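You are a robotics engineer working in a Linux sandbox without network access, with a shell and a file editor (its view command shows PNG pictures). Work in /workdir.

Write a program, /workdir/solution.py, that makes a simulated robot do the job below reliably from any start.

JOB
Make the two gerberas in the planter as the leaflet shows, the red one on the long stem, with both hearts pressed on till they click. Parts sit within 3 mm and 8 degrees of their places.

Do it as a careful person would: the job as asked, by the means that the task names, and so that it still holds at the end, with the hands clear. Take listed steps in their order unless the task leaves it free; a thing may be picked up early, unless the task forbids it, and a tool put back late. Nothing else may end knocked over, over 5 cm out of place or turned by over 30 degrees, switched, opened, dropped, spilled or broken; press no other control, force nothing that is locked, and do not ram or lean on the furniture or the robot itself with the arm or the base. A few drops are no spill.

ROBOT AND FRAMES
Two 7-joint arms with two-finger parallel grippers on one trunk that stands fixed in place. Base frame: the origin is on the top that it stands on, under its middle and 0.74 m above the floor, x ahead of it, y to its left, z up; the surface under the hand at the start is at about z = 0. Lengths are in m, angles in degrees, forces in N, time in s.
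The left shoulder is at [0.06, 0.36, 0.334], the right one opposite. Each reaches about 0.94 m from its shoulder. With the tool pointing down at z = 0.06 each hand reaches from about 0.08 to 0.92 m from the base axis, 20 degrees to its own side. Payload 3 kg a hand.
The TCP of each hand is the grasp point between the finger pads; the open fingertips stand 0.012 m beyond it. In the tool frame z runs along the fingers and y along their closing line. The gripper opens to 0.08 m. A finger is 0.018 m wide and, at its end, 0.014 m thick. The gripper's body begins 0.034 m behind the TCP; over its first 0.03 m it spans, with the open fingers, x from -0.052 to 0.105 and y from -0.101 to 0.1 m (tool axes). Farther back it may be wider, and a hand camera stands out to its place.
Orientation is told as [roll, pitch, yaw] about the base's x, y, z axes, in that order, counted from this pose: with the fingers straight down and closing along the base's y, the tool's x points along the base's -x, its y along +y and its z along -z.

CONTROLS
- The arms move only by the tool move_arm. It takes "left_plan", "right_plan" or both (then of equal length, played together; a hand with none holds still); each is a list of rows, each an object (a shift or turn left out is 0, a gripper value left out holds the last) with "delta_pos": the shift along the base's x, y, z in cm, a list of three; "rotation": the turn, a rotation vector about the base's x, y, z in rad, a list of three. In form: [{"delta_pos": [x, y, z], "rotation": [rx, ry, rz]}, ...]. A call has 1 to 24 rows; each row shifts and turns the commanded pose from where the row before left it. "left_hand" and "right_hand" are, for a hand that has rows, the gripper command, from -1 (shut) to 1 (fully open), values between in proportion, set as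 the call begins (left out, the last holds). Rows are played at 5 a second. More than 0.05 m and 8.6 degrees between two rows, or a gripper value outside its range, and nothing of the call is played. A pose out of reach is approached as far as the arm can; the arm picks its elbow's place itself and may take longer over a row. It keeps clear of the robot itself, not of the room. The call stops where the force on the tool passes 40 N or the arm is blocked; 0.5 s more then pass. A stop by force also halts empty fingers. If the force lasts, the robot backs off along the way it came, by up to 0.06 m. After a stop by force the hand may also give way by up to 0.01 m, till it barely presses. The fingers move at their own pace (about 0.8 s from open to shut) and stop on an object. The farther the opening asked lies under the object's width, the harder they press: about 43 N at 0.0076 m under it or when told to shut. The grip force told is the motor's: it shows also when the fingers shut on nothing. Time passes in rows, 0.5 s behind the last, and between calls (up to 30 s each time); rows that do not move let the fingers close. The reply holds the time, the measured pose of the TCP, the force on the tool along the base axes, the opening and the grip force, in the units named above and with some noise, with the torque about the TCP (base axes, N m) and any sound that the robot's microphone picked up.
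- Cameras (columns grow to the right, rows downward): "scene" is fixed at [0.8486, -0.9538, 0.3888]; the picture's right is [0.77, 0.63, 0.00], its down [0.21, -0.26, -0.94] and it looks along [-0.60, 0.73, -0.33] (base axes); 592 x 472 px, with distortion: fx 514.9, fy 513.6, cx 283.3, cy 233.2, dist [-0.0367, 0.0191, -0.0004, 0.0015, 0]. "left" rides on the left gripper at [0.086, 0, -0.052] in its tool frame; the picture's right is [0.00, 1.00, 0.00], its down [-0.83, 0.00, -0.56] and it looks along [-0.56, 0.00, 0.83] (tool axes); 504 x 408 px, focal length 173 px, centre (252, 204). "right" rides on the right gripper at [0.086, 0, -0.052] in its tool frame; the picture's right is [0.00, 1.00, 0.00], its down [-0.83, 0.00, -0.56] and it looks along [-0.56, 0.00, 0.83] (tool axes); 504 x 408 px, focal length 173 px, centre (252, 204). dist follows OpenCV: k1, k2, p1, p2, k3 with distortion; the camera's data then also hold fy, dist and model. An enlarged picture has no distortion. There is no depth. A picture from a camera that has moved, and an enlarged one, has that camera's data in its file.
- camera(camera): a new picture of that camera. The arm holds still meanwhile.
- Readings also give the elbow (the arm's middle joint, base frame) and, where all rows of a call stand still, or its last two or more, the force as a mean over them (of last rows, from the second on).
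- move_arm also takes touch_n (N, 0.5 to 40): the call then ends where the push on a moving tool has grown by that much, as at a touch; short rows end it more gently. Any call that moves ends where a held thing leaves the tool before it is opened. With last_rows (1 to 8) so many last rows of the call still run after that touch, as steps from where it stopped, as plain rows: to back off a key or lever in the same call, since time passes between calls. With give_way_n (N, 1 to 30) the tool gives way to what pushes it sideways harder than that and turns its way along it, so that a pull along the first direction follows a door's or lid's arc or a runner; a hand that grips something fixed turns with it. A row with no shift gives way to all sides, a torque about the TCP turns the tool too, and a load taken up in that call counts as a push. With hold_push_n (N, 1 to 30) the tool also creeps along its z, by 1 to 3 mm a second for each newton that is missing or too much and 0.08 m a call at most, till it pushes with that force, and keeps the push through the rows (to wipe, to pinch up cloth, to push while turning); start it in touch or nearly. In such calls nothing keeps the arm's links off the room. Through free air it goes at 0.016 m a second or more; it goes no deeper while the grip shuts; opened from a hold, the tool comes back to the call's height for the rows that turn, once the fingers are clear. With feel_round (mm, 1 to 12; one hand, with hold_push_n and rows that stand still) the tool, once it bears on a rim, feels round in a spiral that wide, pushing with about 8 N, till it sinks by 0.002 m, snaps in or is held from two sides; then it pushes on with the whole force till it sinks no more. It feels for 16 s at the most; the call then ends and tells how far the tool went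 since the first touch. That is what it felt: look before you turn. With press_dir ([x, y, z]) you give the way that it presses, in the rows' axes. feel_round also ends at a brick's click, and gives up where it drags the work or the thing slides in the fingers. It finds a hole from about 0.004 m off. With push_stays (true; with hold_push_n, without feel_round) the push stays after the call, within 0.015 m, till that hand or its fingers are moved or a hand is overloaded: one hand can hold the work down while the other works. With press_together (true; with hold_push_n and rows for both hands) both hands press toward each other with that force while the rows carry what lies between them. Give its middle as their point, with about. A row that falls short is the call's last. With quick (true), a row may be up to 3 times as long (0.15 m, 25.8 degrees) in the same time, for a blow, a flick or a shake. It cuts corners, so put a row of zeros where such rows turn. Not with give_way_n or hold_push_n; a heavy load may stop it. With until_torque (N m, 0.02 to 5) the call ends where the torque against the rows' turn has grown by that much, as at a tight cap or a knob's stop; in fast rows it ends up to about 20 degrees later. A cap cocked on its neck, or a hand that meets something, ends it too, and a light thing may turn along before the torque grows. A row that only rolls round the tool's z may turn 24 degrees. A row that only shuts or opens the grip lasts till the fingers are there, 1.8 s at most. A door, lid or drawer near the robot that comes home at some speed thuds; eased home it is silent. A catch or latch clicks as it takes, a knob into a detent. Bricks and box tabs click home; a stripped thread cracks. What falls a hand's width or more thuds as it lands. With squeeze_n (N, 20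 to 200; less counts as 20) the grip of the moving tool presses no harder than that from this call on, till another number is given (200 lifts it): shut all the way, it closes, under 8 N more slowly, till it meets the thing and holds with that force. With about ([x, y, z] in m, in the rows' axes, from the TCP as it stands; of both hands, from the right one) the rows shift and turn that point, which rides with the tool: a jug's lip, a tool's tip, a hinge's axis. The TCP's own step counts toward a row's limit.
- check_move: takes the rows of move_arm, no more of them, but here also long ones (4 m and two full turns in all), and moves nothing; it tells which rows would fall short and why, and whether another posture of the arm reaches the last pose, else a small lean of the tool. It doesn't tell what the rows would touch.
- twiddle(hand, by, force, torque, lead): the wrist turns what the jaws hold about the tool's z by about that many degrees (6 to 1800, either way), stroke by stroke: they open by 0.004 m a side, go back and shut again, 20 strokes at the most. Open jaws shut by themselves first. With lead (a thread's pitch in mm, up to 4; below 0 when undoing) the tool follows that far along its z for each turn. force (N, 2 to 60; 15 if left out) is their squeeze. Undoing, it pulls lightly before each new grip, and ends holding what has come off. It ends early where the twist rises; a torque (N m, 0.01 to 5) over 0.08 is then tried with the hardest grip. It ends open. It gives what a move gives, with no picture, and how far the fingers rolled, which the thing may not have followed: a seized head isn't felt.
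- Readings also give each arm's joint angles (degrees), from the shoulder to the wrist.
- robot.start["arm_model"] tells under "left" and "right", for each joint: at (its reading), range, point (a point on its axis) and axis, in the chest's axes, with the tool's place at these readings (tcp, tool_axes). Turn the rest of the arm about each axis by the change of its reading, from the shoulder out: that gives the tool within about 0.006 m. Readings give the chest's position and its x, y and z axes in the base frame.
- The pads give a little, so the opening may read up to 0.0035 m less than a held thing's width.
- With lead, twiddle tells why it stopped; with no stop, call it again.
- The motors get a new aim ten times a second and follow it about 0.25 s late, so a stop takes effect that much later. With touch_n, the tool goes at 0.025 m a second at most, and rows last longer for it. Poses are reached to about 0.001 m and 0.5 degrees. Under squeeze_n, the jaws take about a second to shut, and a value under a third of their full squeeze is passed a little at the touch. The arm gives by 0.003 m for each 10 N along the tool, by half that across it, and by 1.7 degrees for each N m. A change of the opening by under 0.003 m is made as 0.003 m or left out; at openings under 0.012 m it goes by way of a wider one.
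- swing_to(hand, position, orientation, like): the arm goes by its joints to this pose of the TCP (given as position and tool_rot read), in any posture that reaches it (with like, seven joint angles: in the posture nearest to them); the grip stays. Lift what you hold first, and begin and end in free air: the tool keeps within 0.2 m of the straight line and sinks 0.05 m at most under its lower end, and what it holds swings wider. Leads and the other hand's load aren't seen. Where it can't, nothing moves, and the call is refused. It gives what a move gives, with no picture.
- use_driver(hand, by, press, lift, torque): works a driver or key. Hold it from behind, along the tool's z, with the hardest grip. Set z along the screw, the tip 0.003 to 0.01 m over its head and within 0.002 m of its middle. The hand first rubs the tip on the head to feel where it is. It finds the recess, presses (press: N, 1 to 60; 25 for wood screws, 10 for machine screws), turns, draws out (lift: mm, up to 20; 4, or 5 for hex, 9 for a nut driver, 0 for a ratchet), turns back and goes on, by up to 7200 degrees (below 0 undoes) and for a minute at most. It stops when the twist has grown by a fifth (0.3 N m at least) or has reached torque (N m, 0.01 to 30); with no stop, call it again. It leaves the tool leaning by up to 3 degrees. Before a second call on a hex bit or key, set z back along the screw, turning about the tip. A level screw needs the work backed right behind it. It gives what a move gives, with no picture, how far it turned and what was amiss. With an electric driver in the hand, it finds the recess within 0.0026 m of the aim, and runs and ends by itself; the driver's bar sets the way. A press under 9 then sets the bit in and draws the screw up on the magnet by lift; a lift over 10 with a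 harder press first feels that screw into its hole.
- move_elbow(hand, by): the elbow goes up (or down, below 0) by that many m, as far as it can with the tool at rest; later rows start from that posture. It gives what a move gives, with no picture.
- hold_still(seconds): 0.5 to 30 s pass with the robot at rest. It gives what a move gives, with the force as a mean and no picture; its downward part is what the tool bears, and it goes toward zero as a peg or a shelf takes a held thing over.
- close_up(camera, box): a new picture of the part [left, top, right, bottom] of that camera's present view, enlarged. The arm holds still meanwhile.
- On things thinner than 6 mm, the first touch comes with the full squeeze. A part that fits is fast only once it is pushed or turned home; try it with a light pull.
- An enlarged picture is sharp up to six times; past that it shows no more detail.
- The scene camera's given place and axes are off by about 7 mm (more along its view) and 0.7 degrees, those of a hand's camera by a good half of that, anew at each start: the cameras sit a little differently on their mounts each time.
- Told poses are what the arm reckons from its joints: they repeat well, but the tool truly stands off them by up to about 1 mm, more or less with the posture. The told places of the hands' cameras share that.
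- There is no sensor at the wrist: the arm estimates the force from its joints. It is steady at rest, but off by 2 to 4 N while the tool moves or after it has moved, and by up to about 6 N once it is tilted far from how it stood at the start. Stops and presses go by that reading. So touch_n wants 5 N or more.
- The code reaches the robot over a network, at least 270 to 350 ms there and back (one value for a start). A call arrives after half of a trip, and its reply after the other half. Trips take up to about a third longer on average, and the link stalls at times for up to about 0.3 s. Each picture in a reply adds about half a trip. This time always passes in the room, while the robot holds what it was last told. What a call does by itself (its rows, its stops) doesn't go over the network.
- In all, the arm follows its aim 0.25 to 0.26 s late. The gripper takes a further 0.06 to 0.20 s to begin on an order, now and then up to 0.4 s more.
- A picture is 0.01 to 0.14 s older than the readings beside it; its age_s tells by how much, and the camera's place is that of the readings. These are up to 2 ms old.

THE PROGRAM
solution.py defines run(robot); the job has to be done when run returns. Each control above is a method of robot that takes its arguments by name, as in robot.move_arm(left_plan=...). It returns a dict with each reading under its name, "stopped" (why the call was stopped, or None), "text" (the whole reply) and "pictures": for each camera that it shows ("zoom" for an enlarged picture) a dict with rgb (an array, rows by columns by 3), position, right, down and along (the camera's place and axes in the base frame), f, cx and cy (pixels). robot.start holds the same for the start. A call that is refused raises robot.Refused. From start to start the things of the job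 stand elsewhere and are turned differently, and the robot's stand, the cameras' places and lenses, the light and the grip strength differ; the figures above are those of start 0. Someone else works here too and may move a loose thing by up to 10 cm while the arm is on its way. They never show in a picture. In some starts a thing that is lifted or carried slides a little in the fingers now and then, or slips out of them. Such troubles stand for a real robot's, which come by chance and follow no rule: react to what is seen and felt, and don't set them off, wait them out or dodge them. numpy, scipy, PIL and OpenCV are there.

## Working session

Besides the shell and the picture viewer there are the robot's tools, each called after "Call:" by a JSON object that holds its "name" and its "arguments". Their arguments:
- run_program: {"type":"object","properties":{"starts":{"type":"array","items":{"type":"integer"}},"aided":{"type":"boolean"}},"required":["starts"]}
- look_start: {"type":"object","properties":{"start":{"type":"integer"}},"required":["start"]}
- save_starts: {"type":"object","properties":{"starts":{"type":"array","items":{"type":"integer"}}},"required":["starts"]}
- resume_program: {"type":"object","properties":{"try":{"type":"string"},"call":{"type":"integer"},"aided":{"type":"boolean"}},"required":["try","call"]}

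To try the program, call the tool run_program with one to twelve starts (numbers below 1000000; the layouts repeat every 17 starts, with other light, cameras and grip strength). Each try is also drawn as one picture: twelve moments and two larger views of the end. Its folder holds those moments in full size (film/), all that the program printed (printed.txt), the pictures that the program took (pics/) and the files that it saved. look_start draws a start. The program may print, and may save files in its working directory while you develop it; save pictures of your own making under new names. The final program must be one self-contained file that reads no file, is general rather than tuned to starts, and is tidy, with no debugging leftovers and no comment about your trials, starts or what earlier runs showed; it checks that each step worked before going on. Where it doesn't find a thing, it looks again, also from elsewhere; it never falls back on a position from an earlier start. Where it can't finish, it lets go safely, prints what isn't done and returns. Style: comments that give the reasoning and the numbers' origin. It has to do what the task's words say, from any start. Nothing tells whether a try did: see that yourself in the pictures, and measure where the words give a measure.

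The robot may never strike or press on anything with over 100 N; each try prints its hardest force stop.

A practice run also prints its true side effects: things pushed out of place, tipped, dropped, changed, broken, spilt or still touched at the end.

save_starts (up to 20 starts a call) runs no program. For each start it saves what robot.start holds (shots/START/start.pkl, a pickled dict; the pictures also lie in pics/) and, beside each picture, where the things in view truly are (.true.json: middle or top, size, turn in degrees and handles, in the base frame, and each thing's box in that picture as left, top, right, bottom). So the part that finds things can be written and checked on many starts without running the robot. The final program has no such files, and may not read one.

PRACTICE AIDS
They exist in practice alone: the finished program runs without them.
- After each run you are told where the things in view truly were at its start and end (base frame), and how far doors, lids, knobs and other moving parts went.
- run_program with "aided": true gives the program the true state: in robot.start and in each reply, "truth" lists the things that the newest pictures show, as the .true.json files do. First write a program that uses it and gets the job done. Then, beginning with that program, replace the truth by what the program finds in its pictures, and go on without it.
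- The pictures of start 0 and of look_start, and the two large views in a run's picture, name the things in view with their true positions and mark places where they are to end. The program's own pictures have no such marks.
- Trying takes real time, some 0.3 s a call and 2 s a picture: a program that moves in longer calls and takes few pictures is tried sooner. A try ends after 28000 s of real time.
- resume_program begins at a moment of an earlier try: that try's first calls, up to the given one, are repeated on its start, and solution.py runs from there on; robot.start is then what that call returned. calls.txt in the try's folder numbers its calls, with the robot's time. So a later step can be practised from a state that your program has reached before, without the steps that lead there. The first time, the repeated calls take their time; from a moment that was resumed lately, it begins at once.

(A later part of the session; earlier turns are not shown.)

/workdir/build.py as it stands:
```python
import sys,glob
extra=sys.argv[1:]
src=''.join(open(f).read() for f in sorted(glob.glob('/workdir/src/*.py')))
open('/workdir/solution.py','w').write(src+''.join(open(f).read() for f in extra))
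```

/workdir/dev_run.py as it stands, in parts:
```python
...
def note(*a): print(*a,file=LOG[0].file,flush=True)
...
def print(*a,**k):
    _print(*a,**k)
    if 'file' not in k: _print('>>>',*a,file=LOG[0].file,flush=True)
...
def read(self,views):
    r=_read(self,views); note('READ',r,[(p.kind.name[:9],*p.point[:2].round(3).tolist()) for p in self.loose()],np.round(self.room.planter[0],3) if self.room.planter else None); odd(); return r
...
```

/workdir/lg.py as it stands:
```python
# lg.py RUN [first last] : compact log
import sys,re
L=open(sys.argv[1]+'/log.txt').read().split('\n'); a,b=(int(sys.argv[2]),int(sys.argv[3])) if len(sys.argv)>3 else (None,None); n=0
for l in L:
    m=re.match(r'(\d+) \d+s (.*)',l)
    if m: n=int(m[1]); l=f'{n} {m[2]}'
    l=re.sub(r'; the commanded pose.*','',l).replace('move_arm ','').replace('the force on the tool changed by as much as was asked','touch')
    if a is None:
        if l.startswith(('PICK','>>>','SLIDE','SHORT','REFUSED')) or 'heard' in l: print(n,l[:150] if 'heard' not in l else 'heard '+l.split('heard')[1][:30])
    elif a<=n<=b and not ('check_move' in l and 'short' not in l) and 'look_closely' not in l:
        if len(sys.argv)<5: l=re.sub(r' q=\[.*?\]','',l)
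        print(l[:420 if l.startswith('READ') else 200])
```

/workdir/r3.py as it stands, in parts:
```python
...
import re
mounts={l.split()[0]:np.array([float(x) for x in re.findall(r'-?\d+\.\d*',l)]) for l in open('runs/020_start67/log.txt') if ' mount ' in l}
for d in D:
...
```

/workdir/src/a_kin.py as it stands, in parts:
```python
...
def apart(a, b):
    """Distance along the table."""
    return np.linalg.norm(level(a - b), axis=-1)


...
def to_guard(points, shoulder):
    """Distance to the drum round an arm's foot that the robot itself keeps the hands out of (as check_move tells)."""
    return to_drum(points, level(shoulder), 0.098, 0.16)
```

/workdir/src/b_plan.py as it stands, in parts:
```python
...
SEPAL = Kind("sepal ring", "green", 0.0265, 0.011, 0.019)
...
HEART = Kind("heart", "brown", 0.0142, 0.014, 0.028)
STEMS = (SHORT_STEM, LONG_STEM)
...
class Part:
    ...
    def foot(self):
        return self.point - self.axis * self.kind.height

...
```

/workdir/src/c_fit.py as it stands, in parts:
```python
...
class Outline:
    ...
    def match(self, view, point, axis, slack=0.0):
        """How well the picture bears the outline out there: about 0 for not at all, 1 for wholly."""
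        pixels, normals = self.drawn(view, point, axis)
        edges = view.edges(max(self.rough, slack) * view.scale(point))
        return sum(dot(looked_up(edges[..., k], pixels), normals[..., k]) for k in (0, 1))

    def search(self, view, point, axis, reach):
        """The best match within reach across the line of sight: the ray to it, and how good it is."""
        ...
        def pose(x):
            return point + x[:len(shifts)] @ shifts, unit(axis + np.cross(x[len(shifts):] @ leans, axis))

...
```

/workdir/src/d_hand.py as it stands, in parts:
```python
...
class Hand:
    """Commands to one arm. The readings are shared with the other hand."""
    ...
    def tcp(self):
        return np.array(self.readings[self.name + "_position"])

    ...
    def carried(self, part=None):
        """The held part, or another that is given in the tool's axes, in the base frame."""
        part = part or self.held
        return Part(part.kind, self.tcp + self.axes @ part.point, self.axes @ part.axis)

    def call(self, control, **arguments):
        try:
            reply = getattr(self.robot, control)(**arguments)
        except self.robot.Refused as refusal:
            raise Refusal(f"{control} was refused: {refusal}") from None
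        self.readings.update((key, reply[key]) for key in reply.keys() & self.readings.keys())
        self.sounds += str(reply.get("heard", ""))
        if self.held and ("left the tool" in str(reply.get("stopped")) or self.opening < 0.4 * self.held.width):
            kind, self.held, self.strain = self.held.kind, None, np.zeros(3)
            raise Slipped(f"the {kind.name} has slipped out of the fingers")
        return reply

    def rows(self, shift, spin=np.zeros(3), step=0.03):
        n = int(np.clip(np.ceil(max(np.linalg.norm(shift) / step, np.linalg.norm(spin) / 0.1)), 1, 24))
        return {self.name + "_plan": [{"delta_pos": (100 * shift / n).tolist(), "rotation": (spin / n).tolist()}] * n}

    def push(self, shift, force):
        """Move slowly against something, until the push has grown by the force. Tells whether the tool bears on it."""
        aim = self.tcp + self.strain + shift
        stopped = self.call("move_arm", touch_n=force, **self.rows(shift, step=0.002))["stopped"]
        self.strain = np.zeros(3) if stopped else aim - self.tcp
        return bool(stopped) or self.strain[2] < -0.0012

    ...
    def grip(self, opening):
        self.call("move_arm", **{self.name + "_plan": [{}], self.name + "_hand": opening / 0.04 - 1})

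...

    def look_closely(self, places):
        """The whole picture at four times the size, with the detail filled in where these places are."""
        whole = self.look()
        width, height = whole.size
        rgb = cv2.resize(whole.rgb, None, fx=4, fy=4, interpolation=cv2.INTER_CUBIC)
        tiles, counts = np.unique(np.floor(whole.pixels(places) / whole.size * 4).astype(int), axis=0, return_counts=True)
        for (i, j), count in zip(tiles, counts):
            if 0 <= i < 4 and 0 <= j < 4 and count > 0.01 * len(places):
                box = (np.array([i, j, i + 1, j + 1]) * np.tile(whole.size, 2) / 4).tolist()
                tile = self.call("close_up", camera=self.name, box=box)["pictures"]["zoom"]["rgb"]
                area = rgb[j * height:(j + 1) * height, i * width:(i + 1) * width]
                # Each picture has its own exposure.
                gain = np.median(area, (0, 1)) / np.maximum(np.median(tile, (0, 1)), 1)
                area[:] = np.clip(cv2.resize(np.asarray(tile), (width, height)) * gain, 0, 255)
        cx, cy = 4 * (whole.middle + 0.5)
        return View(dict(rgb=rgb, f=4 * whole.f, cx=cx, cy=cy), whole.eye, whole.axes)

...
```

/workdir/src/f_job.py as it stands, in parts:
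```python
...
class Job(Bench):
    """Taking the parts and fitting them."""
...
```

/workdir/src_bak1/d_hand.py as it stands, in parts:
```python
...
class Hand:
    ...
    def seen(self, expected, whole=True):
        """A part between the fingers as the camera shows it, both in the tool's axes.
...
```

Call:
{"name": "run_program", "arguments": {"starts": [107,52], "aided": true}}

```text
start 107: the program ran to its end; ended at 765 s after 487 calls; force stops 0; side effects: none; picture: runs/031_start107/film.png
truly, at the start (base frame, m): stick planter middle [0.238, -0.271, 0.026], turned 91.0 degrees; long green stem middle [0.349, -0.09, 0.083], turned 23.0 degrees; green sepal ring middle [0.063, -0.226, 0.006], turned -173.0 degrees; large red petal ring middle [0.225, -0.024, 0.006], turned 129.0 degrees; small red petal ring middle [0.489, -0.402, 0.006], turned -55.0 degrees; short green stem middle [0.388, -0.182, 0.066], turned 23.0 degrees; green sepal ring middle [0.344, -0.386, 0.006], turned 138.0 degrees; large yellow petal ring middle [0.61, -0.256, 0.006], turned -123.0 degrees; small yellow petal ring middle [0.29, 0.22, 0.006], turned -169.0 degrees; brown flower heart middle [0.085, 0.016, 0.007], turned -164.0 degrees; brown flower heart middle [0.477, -0.206, 0.007], turned 111.0 degrees; leaflet middle [0.596, 0.008, 0.133], turned -45.0 degrees; stem block middle [0.368, -0.136, 0.015], turned -67.0 degrees
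truly, at the end (base frame, m): stick planter middle [0.238, -0.271, 0.026], turned 91.0 degrees; long green stem middle [0.237, -0.213, 0.103], turned -61.0 degrees; green sepal ring middle [0.237, -0.213, 0.151], turned 178.0 degrees; large red petal ring middle [0.237, -0.213, 0.162], turned 139.0 degrees; small red petal ring middle [0.237, -0.213, 0.173], turned -40.0 degrees; short green stem middle [0.239, -0.329, 0.086], turned 98.0 degrees; green sepal ring middle [0.239, -0.329, 0.116], turned 78.0 degrees; large yellow petal ring middle [0.239, -0.329, 0.127], turned 28.0 degrees; small yellow petal ring middle [0.239, -0.329, 0.138], turned 61.0 degrees; brown flower heart middle [0.237, -0.213, 0.186], turned -140.0 degrees; brown flower heart middle [0.239, -0.329, 0.151], turned 51.0 degrees
Both gerberas are made.

start 52: the program ran to its end; ended at 592 s after 382 calls; force stops 0; side effects: none; picture: runs/031_start52/film.png
truly, at the start (base frame, m): stick planter middle [0.274, -0.184, 0.026], turned 42.0 degrees; long green stem middle [0.368, -0.049, 0.083], turned 45.0 degrees; green sepal ring middle [0.059, -0.176, 0.006], turned -52.0 degrees; large red petal ring middle [0.204, -0.013, 0.006], turned -97.0 degrees; small red petal ring middle [0.525, -0.165, 0.006], turned -43.0 degrees; short green stem middle [0.438, -0.12, 0.066], turned 45.0 degrees; green sepal ring middle [0.316, -0.346, 0.006], turned 84.0 degrees; large yellow petal ring middle [0.508, -0.299, 0.006], turned 127.0 degrees; small yellow petal ring middle [0.199, 0.157, 0.006], turned -64.0 degrees; brown flower heart middle [0.09, -0.057, 0.007], turned -49.0 degrees; brown flower heart middle [0.411, -0.374, 0.007], turned -77.0 degrees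; leaflet middle [0.628, -0.032, 0.133], turned -41.0 degrees; stem block middle [0.403, -0.085, 0.015], turned -45.0 degrees
truly, at the end (base frame, m): stick planter middle [0.274, -0.184, 0.026], turned 42.0 degrees; long green stem middle [0.317, -0.145, 0.103], turned 35.0 degrees; green sepal ring middle [0.23, -0.223, 0.116], turned 174.0 degrees; large red petal ring middle [0.316, -0.146, 0.162], turned -81.0 degrees; small red petal ring middle [0.316, -0.145, 0.173], turned -53.0 degrees; short green stem middle [0.23, -0.223, 0.086], turned 20.0 degrees; green sepal ring middle [0.317, -0.145, 0.151], turned 89.0 degrees; large yellow petal ring middle [0.23, -0.223, 0.127], turned 97.0 degrees; small yellow petal ring middle [0.231, -0.223, 0.138], turned 32.0 degrees; brown flower heart middle [0.317, -0.145, 0.186], turned -58.0 degrees; brown flower heart middle [0.23, -0.223, 0.151], turned 109.0 degrees
Both gerberas are made.
```

```bash
cd /workdir; for s in 107 52; do python3 lg.py runs/031_start$s | grep -v SLIDE | cut -c1-140 | tr '\n' ';'; echo; done
```

```text
61 PICK short stem [ 0.389 -0.181  0.131] left worth 0.019 pitch 0.00 True tilt 0;97 SHORT short stem 0.1 calls 5 off [ 0. -1.];101 PICK long stem [ 0.351 -0.094  0.166] left worth 0.020 pitch 0.00 True tilt 0;132 SHORT long stem 0.2 calls 2 off [0.4 0. ];136 PICK sepal ring [ 0.348 -0.386  0.011] left worth 0.018 pitch 0.25 True tilt 0;162 SHORT sepal ring 0.0 calls 4 off [ 0.1 -0.3];166 PICK sepal ring [ 0.063 -0.228  0.011] left worth 0.014 pitch -0.35 False tilt 0;190 PICK sepal ring [ 0.378 -0.322  0.011] left worth 0.020 pitch 0.00 True tilt 0;216 SHORT sepal ring -0.2 calls 4 off [-0.  -0.2];220 PICK large yellow ring [ 0.612 -0.256  0.011] left worth 0.018 pitch 0.25 True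 tilt 0;249 SHORT large yellow ring -0.1 calls 5 off [ 0.3 -0.7];253 PICK large red ring [ 0.228 -0.027  0.011] left worth 0.020 pitch 0.00 True tilt 0;280 SHORT large red ring -0.2 calls 2 off [ 0.  -0.9];284 PICK small yellow ring [0.294 0.217 0.011] right worth 0.017 pitch -0.35 False tilt 0;310 PICK small yellow ring [0.242 0.018 0.011] left worth 0.019 pitch 0.00 True tilt 0;341 SHORT small yellow ring -0.3 calls 2 off [-0.3 -0.8];345 PICK small red ring [ 0.487 -0.4    0.011] right worth 0.018 pitch 0.25 True tilt 0;375 SHORT small red ring 0.2 calls 2 off [0.2 0.7];379 PICK heart [ 0.478 -0.203  0.014] left worth 0.019 pitch 0.00 True tilt 0;411 SHORT heart 1.9 calls 4 off [-0.4 -0.2];414 heard ': 'snap'};419 PICK heart [0.088 0.013 0.014] right worth -0.001 pitch 0.50 False tilt 0;448 PICK heart [ 0.208 -0.05   0.014] left worth 0.019 pitch 0.00 True tilt 0;477 SHORT heart 1.9 calls 2 off [-0.1 -0.6];480 heard ': 'snap'};487 >>> Both gerberas are made.;
59 PICK short stem [ 0.441 -0.119  0.131] left worth 0.019 pitch 0.00 True tilt 0;88 SHORT short stem -0.5 calls 2 off [0.8 0.1];92 PICK long stem [ 0.371 -0.047  0.166] left worth 0.020 pitch 0.00 True tilt 0;120 SHORT long stem -0.4 calls 2 off [-0.1  0.1];124 PICK sepal ring [ 0.059 -0.177  0.011] left worth 0.020 pitch 0.00 True tilt 0;159 SHORT sepal ring -0.0 calls 2 off [ 0.  -0.9];163 PICK sepal ring [ 0.32  -0.346  0.011] left worth 0.020 pitch 0.00 True tilt 0;191 SHORT sepal ring -0.7 calls 2 off [ 0.9 -0.8];195 PICK large yellow ring [ 0.509 -0.296  0.011] left worth 0.020 pitch 0.00 True tilt 0;222 SHORT large yellow ring -0.3 calls 3 off [ 0.8 -0.7];226 PICK large red ring [ 0.208 -0.01   0.011] left worth 0.020 pitch 0.00 True tilt 0;251 SHORT large red ring -0.8 calls 3 off [-0.2 -0.9];255 PICK small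 yellow ring [0.204 0.158 0.011] left worth 0.018 pitch 0.25 True tilt 0;278 SHORT small yellow ring -0.3 calls 3 off [ 0.9 -0.7];282 PICK small red ring [ 0.526 -0.163  0.011] left worth 0.020 pitch 0.00 True tilt 0;303 SHORT small red ring -0.1 calls 2 off [ 0.4 -0.2];307 PICK heart [ 0.411 -0.371  0.014] left worth 0.018 pitch 0.25 True tilt 0;321 REFUSED swing_to it found no way there; nothing moved left [ 0.359 -0.341  0.308] [ 46.  37.  22.  76.  11.  59. -13.];336 SHORT heart 1.9 calls 4 off [ 0.2 -0.3];339 heard ': 'snap'};344 PICK heart [ 0.094 -0.055  0.014] left worth 0.011 pitch 0.50 True tilt 0;372 SHORT heart 1.4 calls 5 off [ 0.2 -1. ];374 heard ': 'snap'};381 >>> Both gerberas are made.;
```

```bash
cd /workdir; cat > dev_inject.py <<'E'

# ---- development only: let parts fall on purpose
RNG=[None]; BUDGET={}
_call=Hand.call
def call(self,control,**k):
    if RNG[0] is None: RNG[0]=np.random.default_rng(int(abs(self.robot.start['pictures']['scene']['position'][0])*1e6)+SEED)
    who=sys._getframe(1).f_code.co_name; up=[f.name for f in __import__('traceback').extract_stack()]
    if self.held and 'place' in up and who in('swing','go') and 'lower' not in up and self.carried().foot()[2]>.09:
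        kind=self.held.kind; n=BUDGET.get(kind,0)
        if n<(2 if kind in(SEPAL,HEART) else 1) and RNG[0].random()<(P_STEM if kind in STEMS else P_DROP):
            BUDGET[kind]=n+1; d=(np.array(k['position'])-self.tcp) if 'position' in k else np.zeros(3); d=d*min(1,.06/max(np.linalg.norm(d),1e-6))
            note('>>> INJECT',kind.name,self.tcp.round(3),'from socket %.3f'%min(apart(self.tcp,s) for s in JOB[0].sockets))
            _call(self,'move_arm',**self.rows(d,step=.02),**{self.name+'_hand':(self.held.width+.01)/.04-1}); self.grip(0)
    return _call(self,control,**k)
Hand.call=call
JOB=[]; _work=Job.work
def work(self): JOB.append(self); _work(self)
Job.work=work
SEED,P_DROP,P_STEM=0,.3,.05
E
cat > lg.py <<'E'
# lg.py RUN [first last] : compact log
import sys,re
L=open(sys.argv[1]+'/log.txt').read().split('\n'); a,b=(int(sys.argv[2]),int(sys.argv[3])) if len(sys.argv)>3 else (None,None); n=0; seen=set(); out=[]
for l in L:
    m=re.match(r'(\d+) \d+s (.*)',l)
    if m: n=int(m[1]); l=f'{n} {m[2]}'
    l=re.sub(r'; the commanded pose.*','',l).replace('move_arm ','').replace('the force on the tool changed by as much as was asked','touch')
    if a is None:
        if l.startswith('>>> odd'):
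            if l in seen: continue
            seen.add(l); l=re.sub(r' yaw \S+| petal ring| flower|\[[^\[]*$','',l)
        if l.startswith('PICK'):
            m=re.match(r'PICK (.*) (\[.*\]) (\w)\w+ worth (\S+) pitch (\S+) (\w)\w+ tilt (\d+)',l)
            if m[6]=='T' and float(m[4])>.005: out.append(f"{n} {m[1].replace(' ring','')}"); continue
            l=f"PICK {m[1].replace(' ring','')} {m[2]} {m[3]} w{m[4]} p{m[5]} {m[6]} t{m[7]}"
        if l.startswith('SHORT'):
            c=int(re.search(r'calls (\d+)',l)[1]); out.append('ok' if c<7 else f'ok({c})'); continue
        if l.startswith(('PICK','>>>')) or l.startswith('REFUSED') and 'swing_to' not in l: out.append(f'{n} '+l.replace('>>> ','').replace('has slipped out of the fingers','SLIPPED')[:130])
        elif 'heard' in l: out.append(l.split('heard')[1][3:30].strip(" '}"))
    elif a<=n<=b and not ('check_move' in l and 'short' not in l) and 'look_closely' not in l:
        if len(sys.argv)<5: l=re.sub(r' q=\[.*?\]','',l)
        print(l[:420 if l.startswith('READ') else 200])
if a is None: print(sys.argv[1][5:]+': '+re.sub(r' +',' ','; '.join(out)))
E
python3 build.py dev_truth.py dev_log.py dev_run.py dev_inject.py
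```

```text
(no output)
```

Call:
{"name": "run_program", "arguments": {"starts": [39,40,37], "aided": true}}

```text
start 39: the program ran to its end; ended at 1826 s after 1070 calls; force stops 0; side effects: none; picture: runs/032_start39/film.png
truly, at the start (base frame, m): stick planter middle [0.238, -0.271, 0.026], turned 91.0 degrees; long green stem middle [0.349, -0.09, 0.083], turned 23.0 degrees; green sepal ring middle [0.063, -0.226, 0.006], turned -173.0 degrees; large red petal ring middle [0.225, -0.024, 0.006], turned 129.0 degrees; small red petal ring middle [0.489, -0.402, 0.006], turned -55.0 degrees; short green stem middle [0.388, -0.182, 0.066], turned 23.0 degrees; green sepal ring middle [0.344, -0.386, 0.006], turned 138.0 degrees; large yellow petal ring middle [0.61, -0.256, 0.006], turned -123.0 degrees; small yellow petal ring middle [0.29, 0.22, 0.006], turned -169.0 degrees; brown flower heart middle [0.085, 0.016, 0.007], turned -164.0 degrees; brown flower heart middle [0.477, -0.206, 0.007], turned 111.0 degrees; leaflet middle [0.596, 0.008, 0.133], turned -45.0 degrees; stem block middle [0.368, -0.136, 0.015], turned -67.0 degrees
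truly, at the end (base frame, m): stick planter middle [0.238, -0.271, 0.026], turned 91.0 degrees; long green stem middle [0.237, -0.213, 0.103], turned 137.0 degrees; green sepal ring middle [0.237, -0.213, 0.151], turned -176.0 degrees; large red petal ring middle [0.236, -0.213, 0.162], turned -128.0 degrees; small red petal ring middle [0.237, -0.213, 0.173], turned -34.0 degrees; short green stem middle [0.239, -0.329, 0.086], turned 14.0 degrees; green sepal ring middle [0.239, -0.329, 0.116], turned 75.0 degrees; large yellow petal ring middle [0.239, -0.329, 0.127], turned 111.0 degrees; small yellow petal ring middle [0.239, -0.329, 0.138], turned 112.0 degrees; brown flower heart middle [0.231, -0.244, 0.057], turned -108.0 degrees; brown flower heart middle [0.239, -0.329, 0.151], turned -39.0 degrees
the long stem has slipped out of the fingers
the long stem is not on its seat
the sepal ring has slipped out of the fingers
the sepal ring has slipped out of the fingers
the large red ring has slipped out of the fingers
the large red ring is not on its seat
the small yellow ring has slipped out of the fingers
the small red ring has slipped out of the fingers
two views of the stem's tip disagree
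the heart has slipped out of the fingers
the heart is not on its seat
no free way for the left arm
the heart lies where no hand can take it
the heart lies where no hand can take it
the heart lies where no hand can take it
the heart lies where no hand can take it
the heart lies where no hand can take it
the heart lies where no hand can take it
the heart lies where no hand can take it
the heart lies where no hand can take it
the heart lies where no hand can take it
the heart lies where no hand can take it
the heart lies where no hand can take it
the heart could not be fitted
Not done: the red flower lacks its heart

start 40: the program ran to its end; ended at 1732 s after 1049 calls; force stops 0; side effects: none; picture: runs/032_start40/film.png
truly, at the start (base frame, m): stick planter middle [0.178, 0.099, 0.026], turned -9.0 degrees; long green stem middle [0.379, 0.311, 0.083], turned 17.0 degrees; green sepal ring middle [0.431, 0.079, 0.006], turned 108.0 degrees; large red petal ring middle [0.344, 0.482, 0.006], turned 13.0 degrees; small red petal ring middle [0.353, -0.175, 0.006], turned -68.0 degrees; short green stem middle [0.408, 0.215, 0.066], turned 17.0 degrees; green sepal ring middle [0.245, -0.044, 0.006], turned -161.0 degrees; large yellow petal ring middle [0.405, -0.017, 0.006], turned -175.0 degrees; small yellow petal ring middle [0.272, 0.214, 0.006], turned 127.0 degrees; brown flower heart middle [0.119, 0.228, 0.007], turned -49.0 degrees; brown flower heart middle [0.199, -0.25, 0.007], turned 85.0 degrees; pen pot middle [0.69, -0.398, 0.049], turned -76.0 degrees; leaflet middle [0.664, 0.119, 0.133], turned -91.0 degrees; stem block middle [0.393, 0.263, 0.015], turned -73.0 degrees
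truly, at the end (base frame, m): stick planter middle [0.178, 0.099, 0.026], turned -9.0 degrees; large red petal ring middle [0.121, 0.108, 0.162], turned -80.0 degrees; small red petal ring middle [0.122, 0.108, 0.173], turned 0.0 degrees; large yellow petal ring middle [0.236, 0.09, 0.127], turned 102.0 degrees; small yellow petal ring middle [0.235, 0.09, 0.138], turned 110.0 degrees; brown flower heart middle [0.122, 0.108, 0.186], turned 4.0 degrees; brown flower heart middle [0.235, 0.09, 0.151], turned -77.0 degrees
the right hand did not get there: out of reach
the right hand has no room there
the sepal ring has slipped out of the fingers
the sepal ring is not on its seat
the sepal ring has slipped out of the fingers
the large yellow ring has slipped out of the fingers
the large yellow ring is not on its seat
the small yellow ring has slipped out of the fingers
the small yellow ring is not on its seat
the small red ring has slipped out of the fingers
the small red ring has slipped out of the fingers
the heart has slipped out of the fingers
the heart is not on its seat
the heart has slipped out of the fingers
Both gerberas are made.

start 37: the program ran to its end; ended at 5394 s after 2730 calls; force stops 0; side effects: none; picture: runs/032_start37/film.png
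truly, at the start (base frame, m): stick planter middle [0.22, -0.165, 0.026], turned 72.0 degrees; long green stem middle [0.338, -0.055, 0.083], turned 48.0 degrees; large red petal ring middle [0.31, 0.158, 0.006], turned 151.0 degrees; small red petal ring middle [0.467, -0.285, 0.006], turned 140.0 degrees; short green stem middle [0.412, -0.122, 0.066], turned 48.0 degrees; green sepal ring middle [0.456, -0.504, 0.006], turned -61.0 degrees; large yellow petal ring middle [0.541, -0.173, 0.006], turned -54.0 degrees; small yellow petal ring middle [0.077, 0.116, 0.006], turned 34.0 degrees; brown flower heart middle [0.449, -0.012, 0.007], turned 17.0 degrees; brown flower heart middle [0.385, -0.268, 0.007], turned 94.0 degrees; leaflet middle [0.606, 0.029, 0.133], turned -42.0 degrees; stem block middle [0.375, -0.088, 0.015], turned -42.0 degrees
truly, at the end (base frame, m): stick planter middle [0.22, -0.165, 0.026], turned 72.0 degrees; long green stem middle [0.238, -0.11, 0.103], turned 44.0 degrees; large red petal ring middle [0.238, -0.109, 0.162], turned 23.0 degrees; small red petal ring middle [0.238, -0.11, 0.173], turned -31.0 degrees; short green stem middle [0.203, -0.22, 0.086], turned 142.0 degrees; large yellow petal ring middle [0.203, -0.22, 0.127], turned -117.0 degrees; small yellow petal ring middle [0.203, -0.22, 0.138], turned 43.0 degrees; brown flower heart middle [0.203, -0.22, 0.151], turned -8.0 degrees; brown flower heart middle [0.199, -0.16, 0.059], turned -101.0 degrees
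no free way for the right arm
the sepal ring has slipped out of the fingers
the sepal ring is not on its seat
the sepal ring has slipped out of the fingers
the large yellow ring has slipped out of the fingers
the large yellow ring is not on its seat
the large red ring has slipped out of the fingers
the large red ring is not on its seat
the fingers missed the large red ring
the small yellow ring has slipped out of the fingers
the small red ring has slipped out of the fingers
the small red ring is not on its seat
the heart has slipped out of the fingers
the heart is not on its seat
the heart was not found
the heart was not found
the heart has moved
the heart was not found
the heart was not found
the heart has slipped out of the fingers
the heart was not found
the heart has moved
the heart lies where no hand can take it
the heart lies where no hand can take it
the heart lies where no hand can take it
the heart lies where no hand can take it
the heart lies where no hand can take it
the heart lies where no hand can take it
the heart lies where no hand can take it
the heart lies where no hand can take it
the heart lies where no hand can take it
the heart lies where no hand can take it
the heart lies where no hand can take it
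the heart could not be fitted
Not done: the red flower lacks its heart
```

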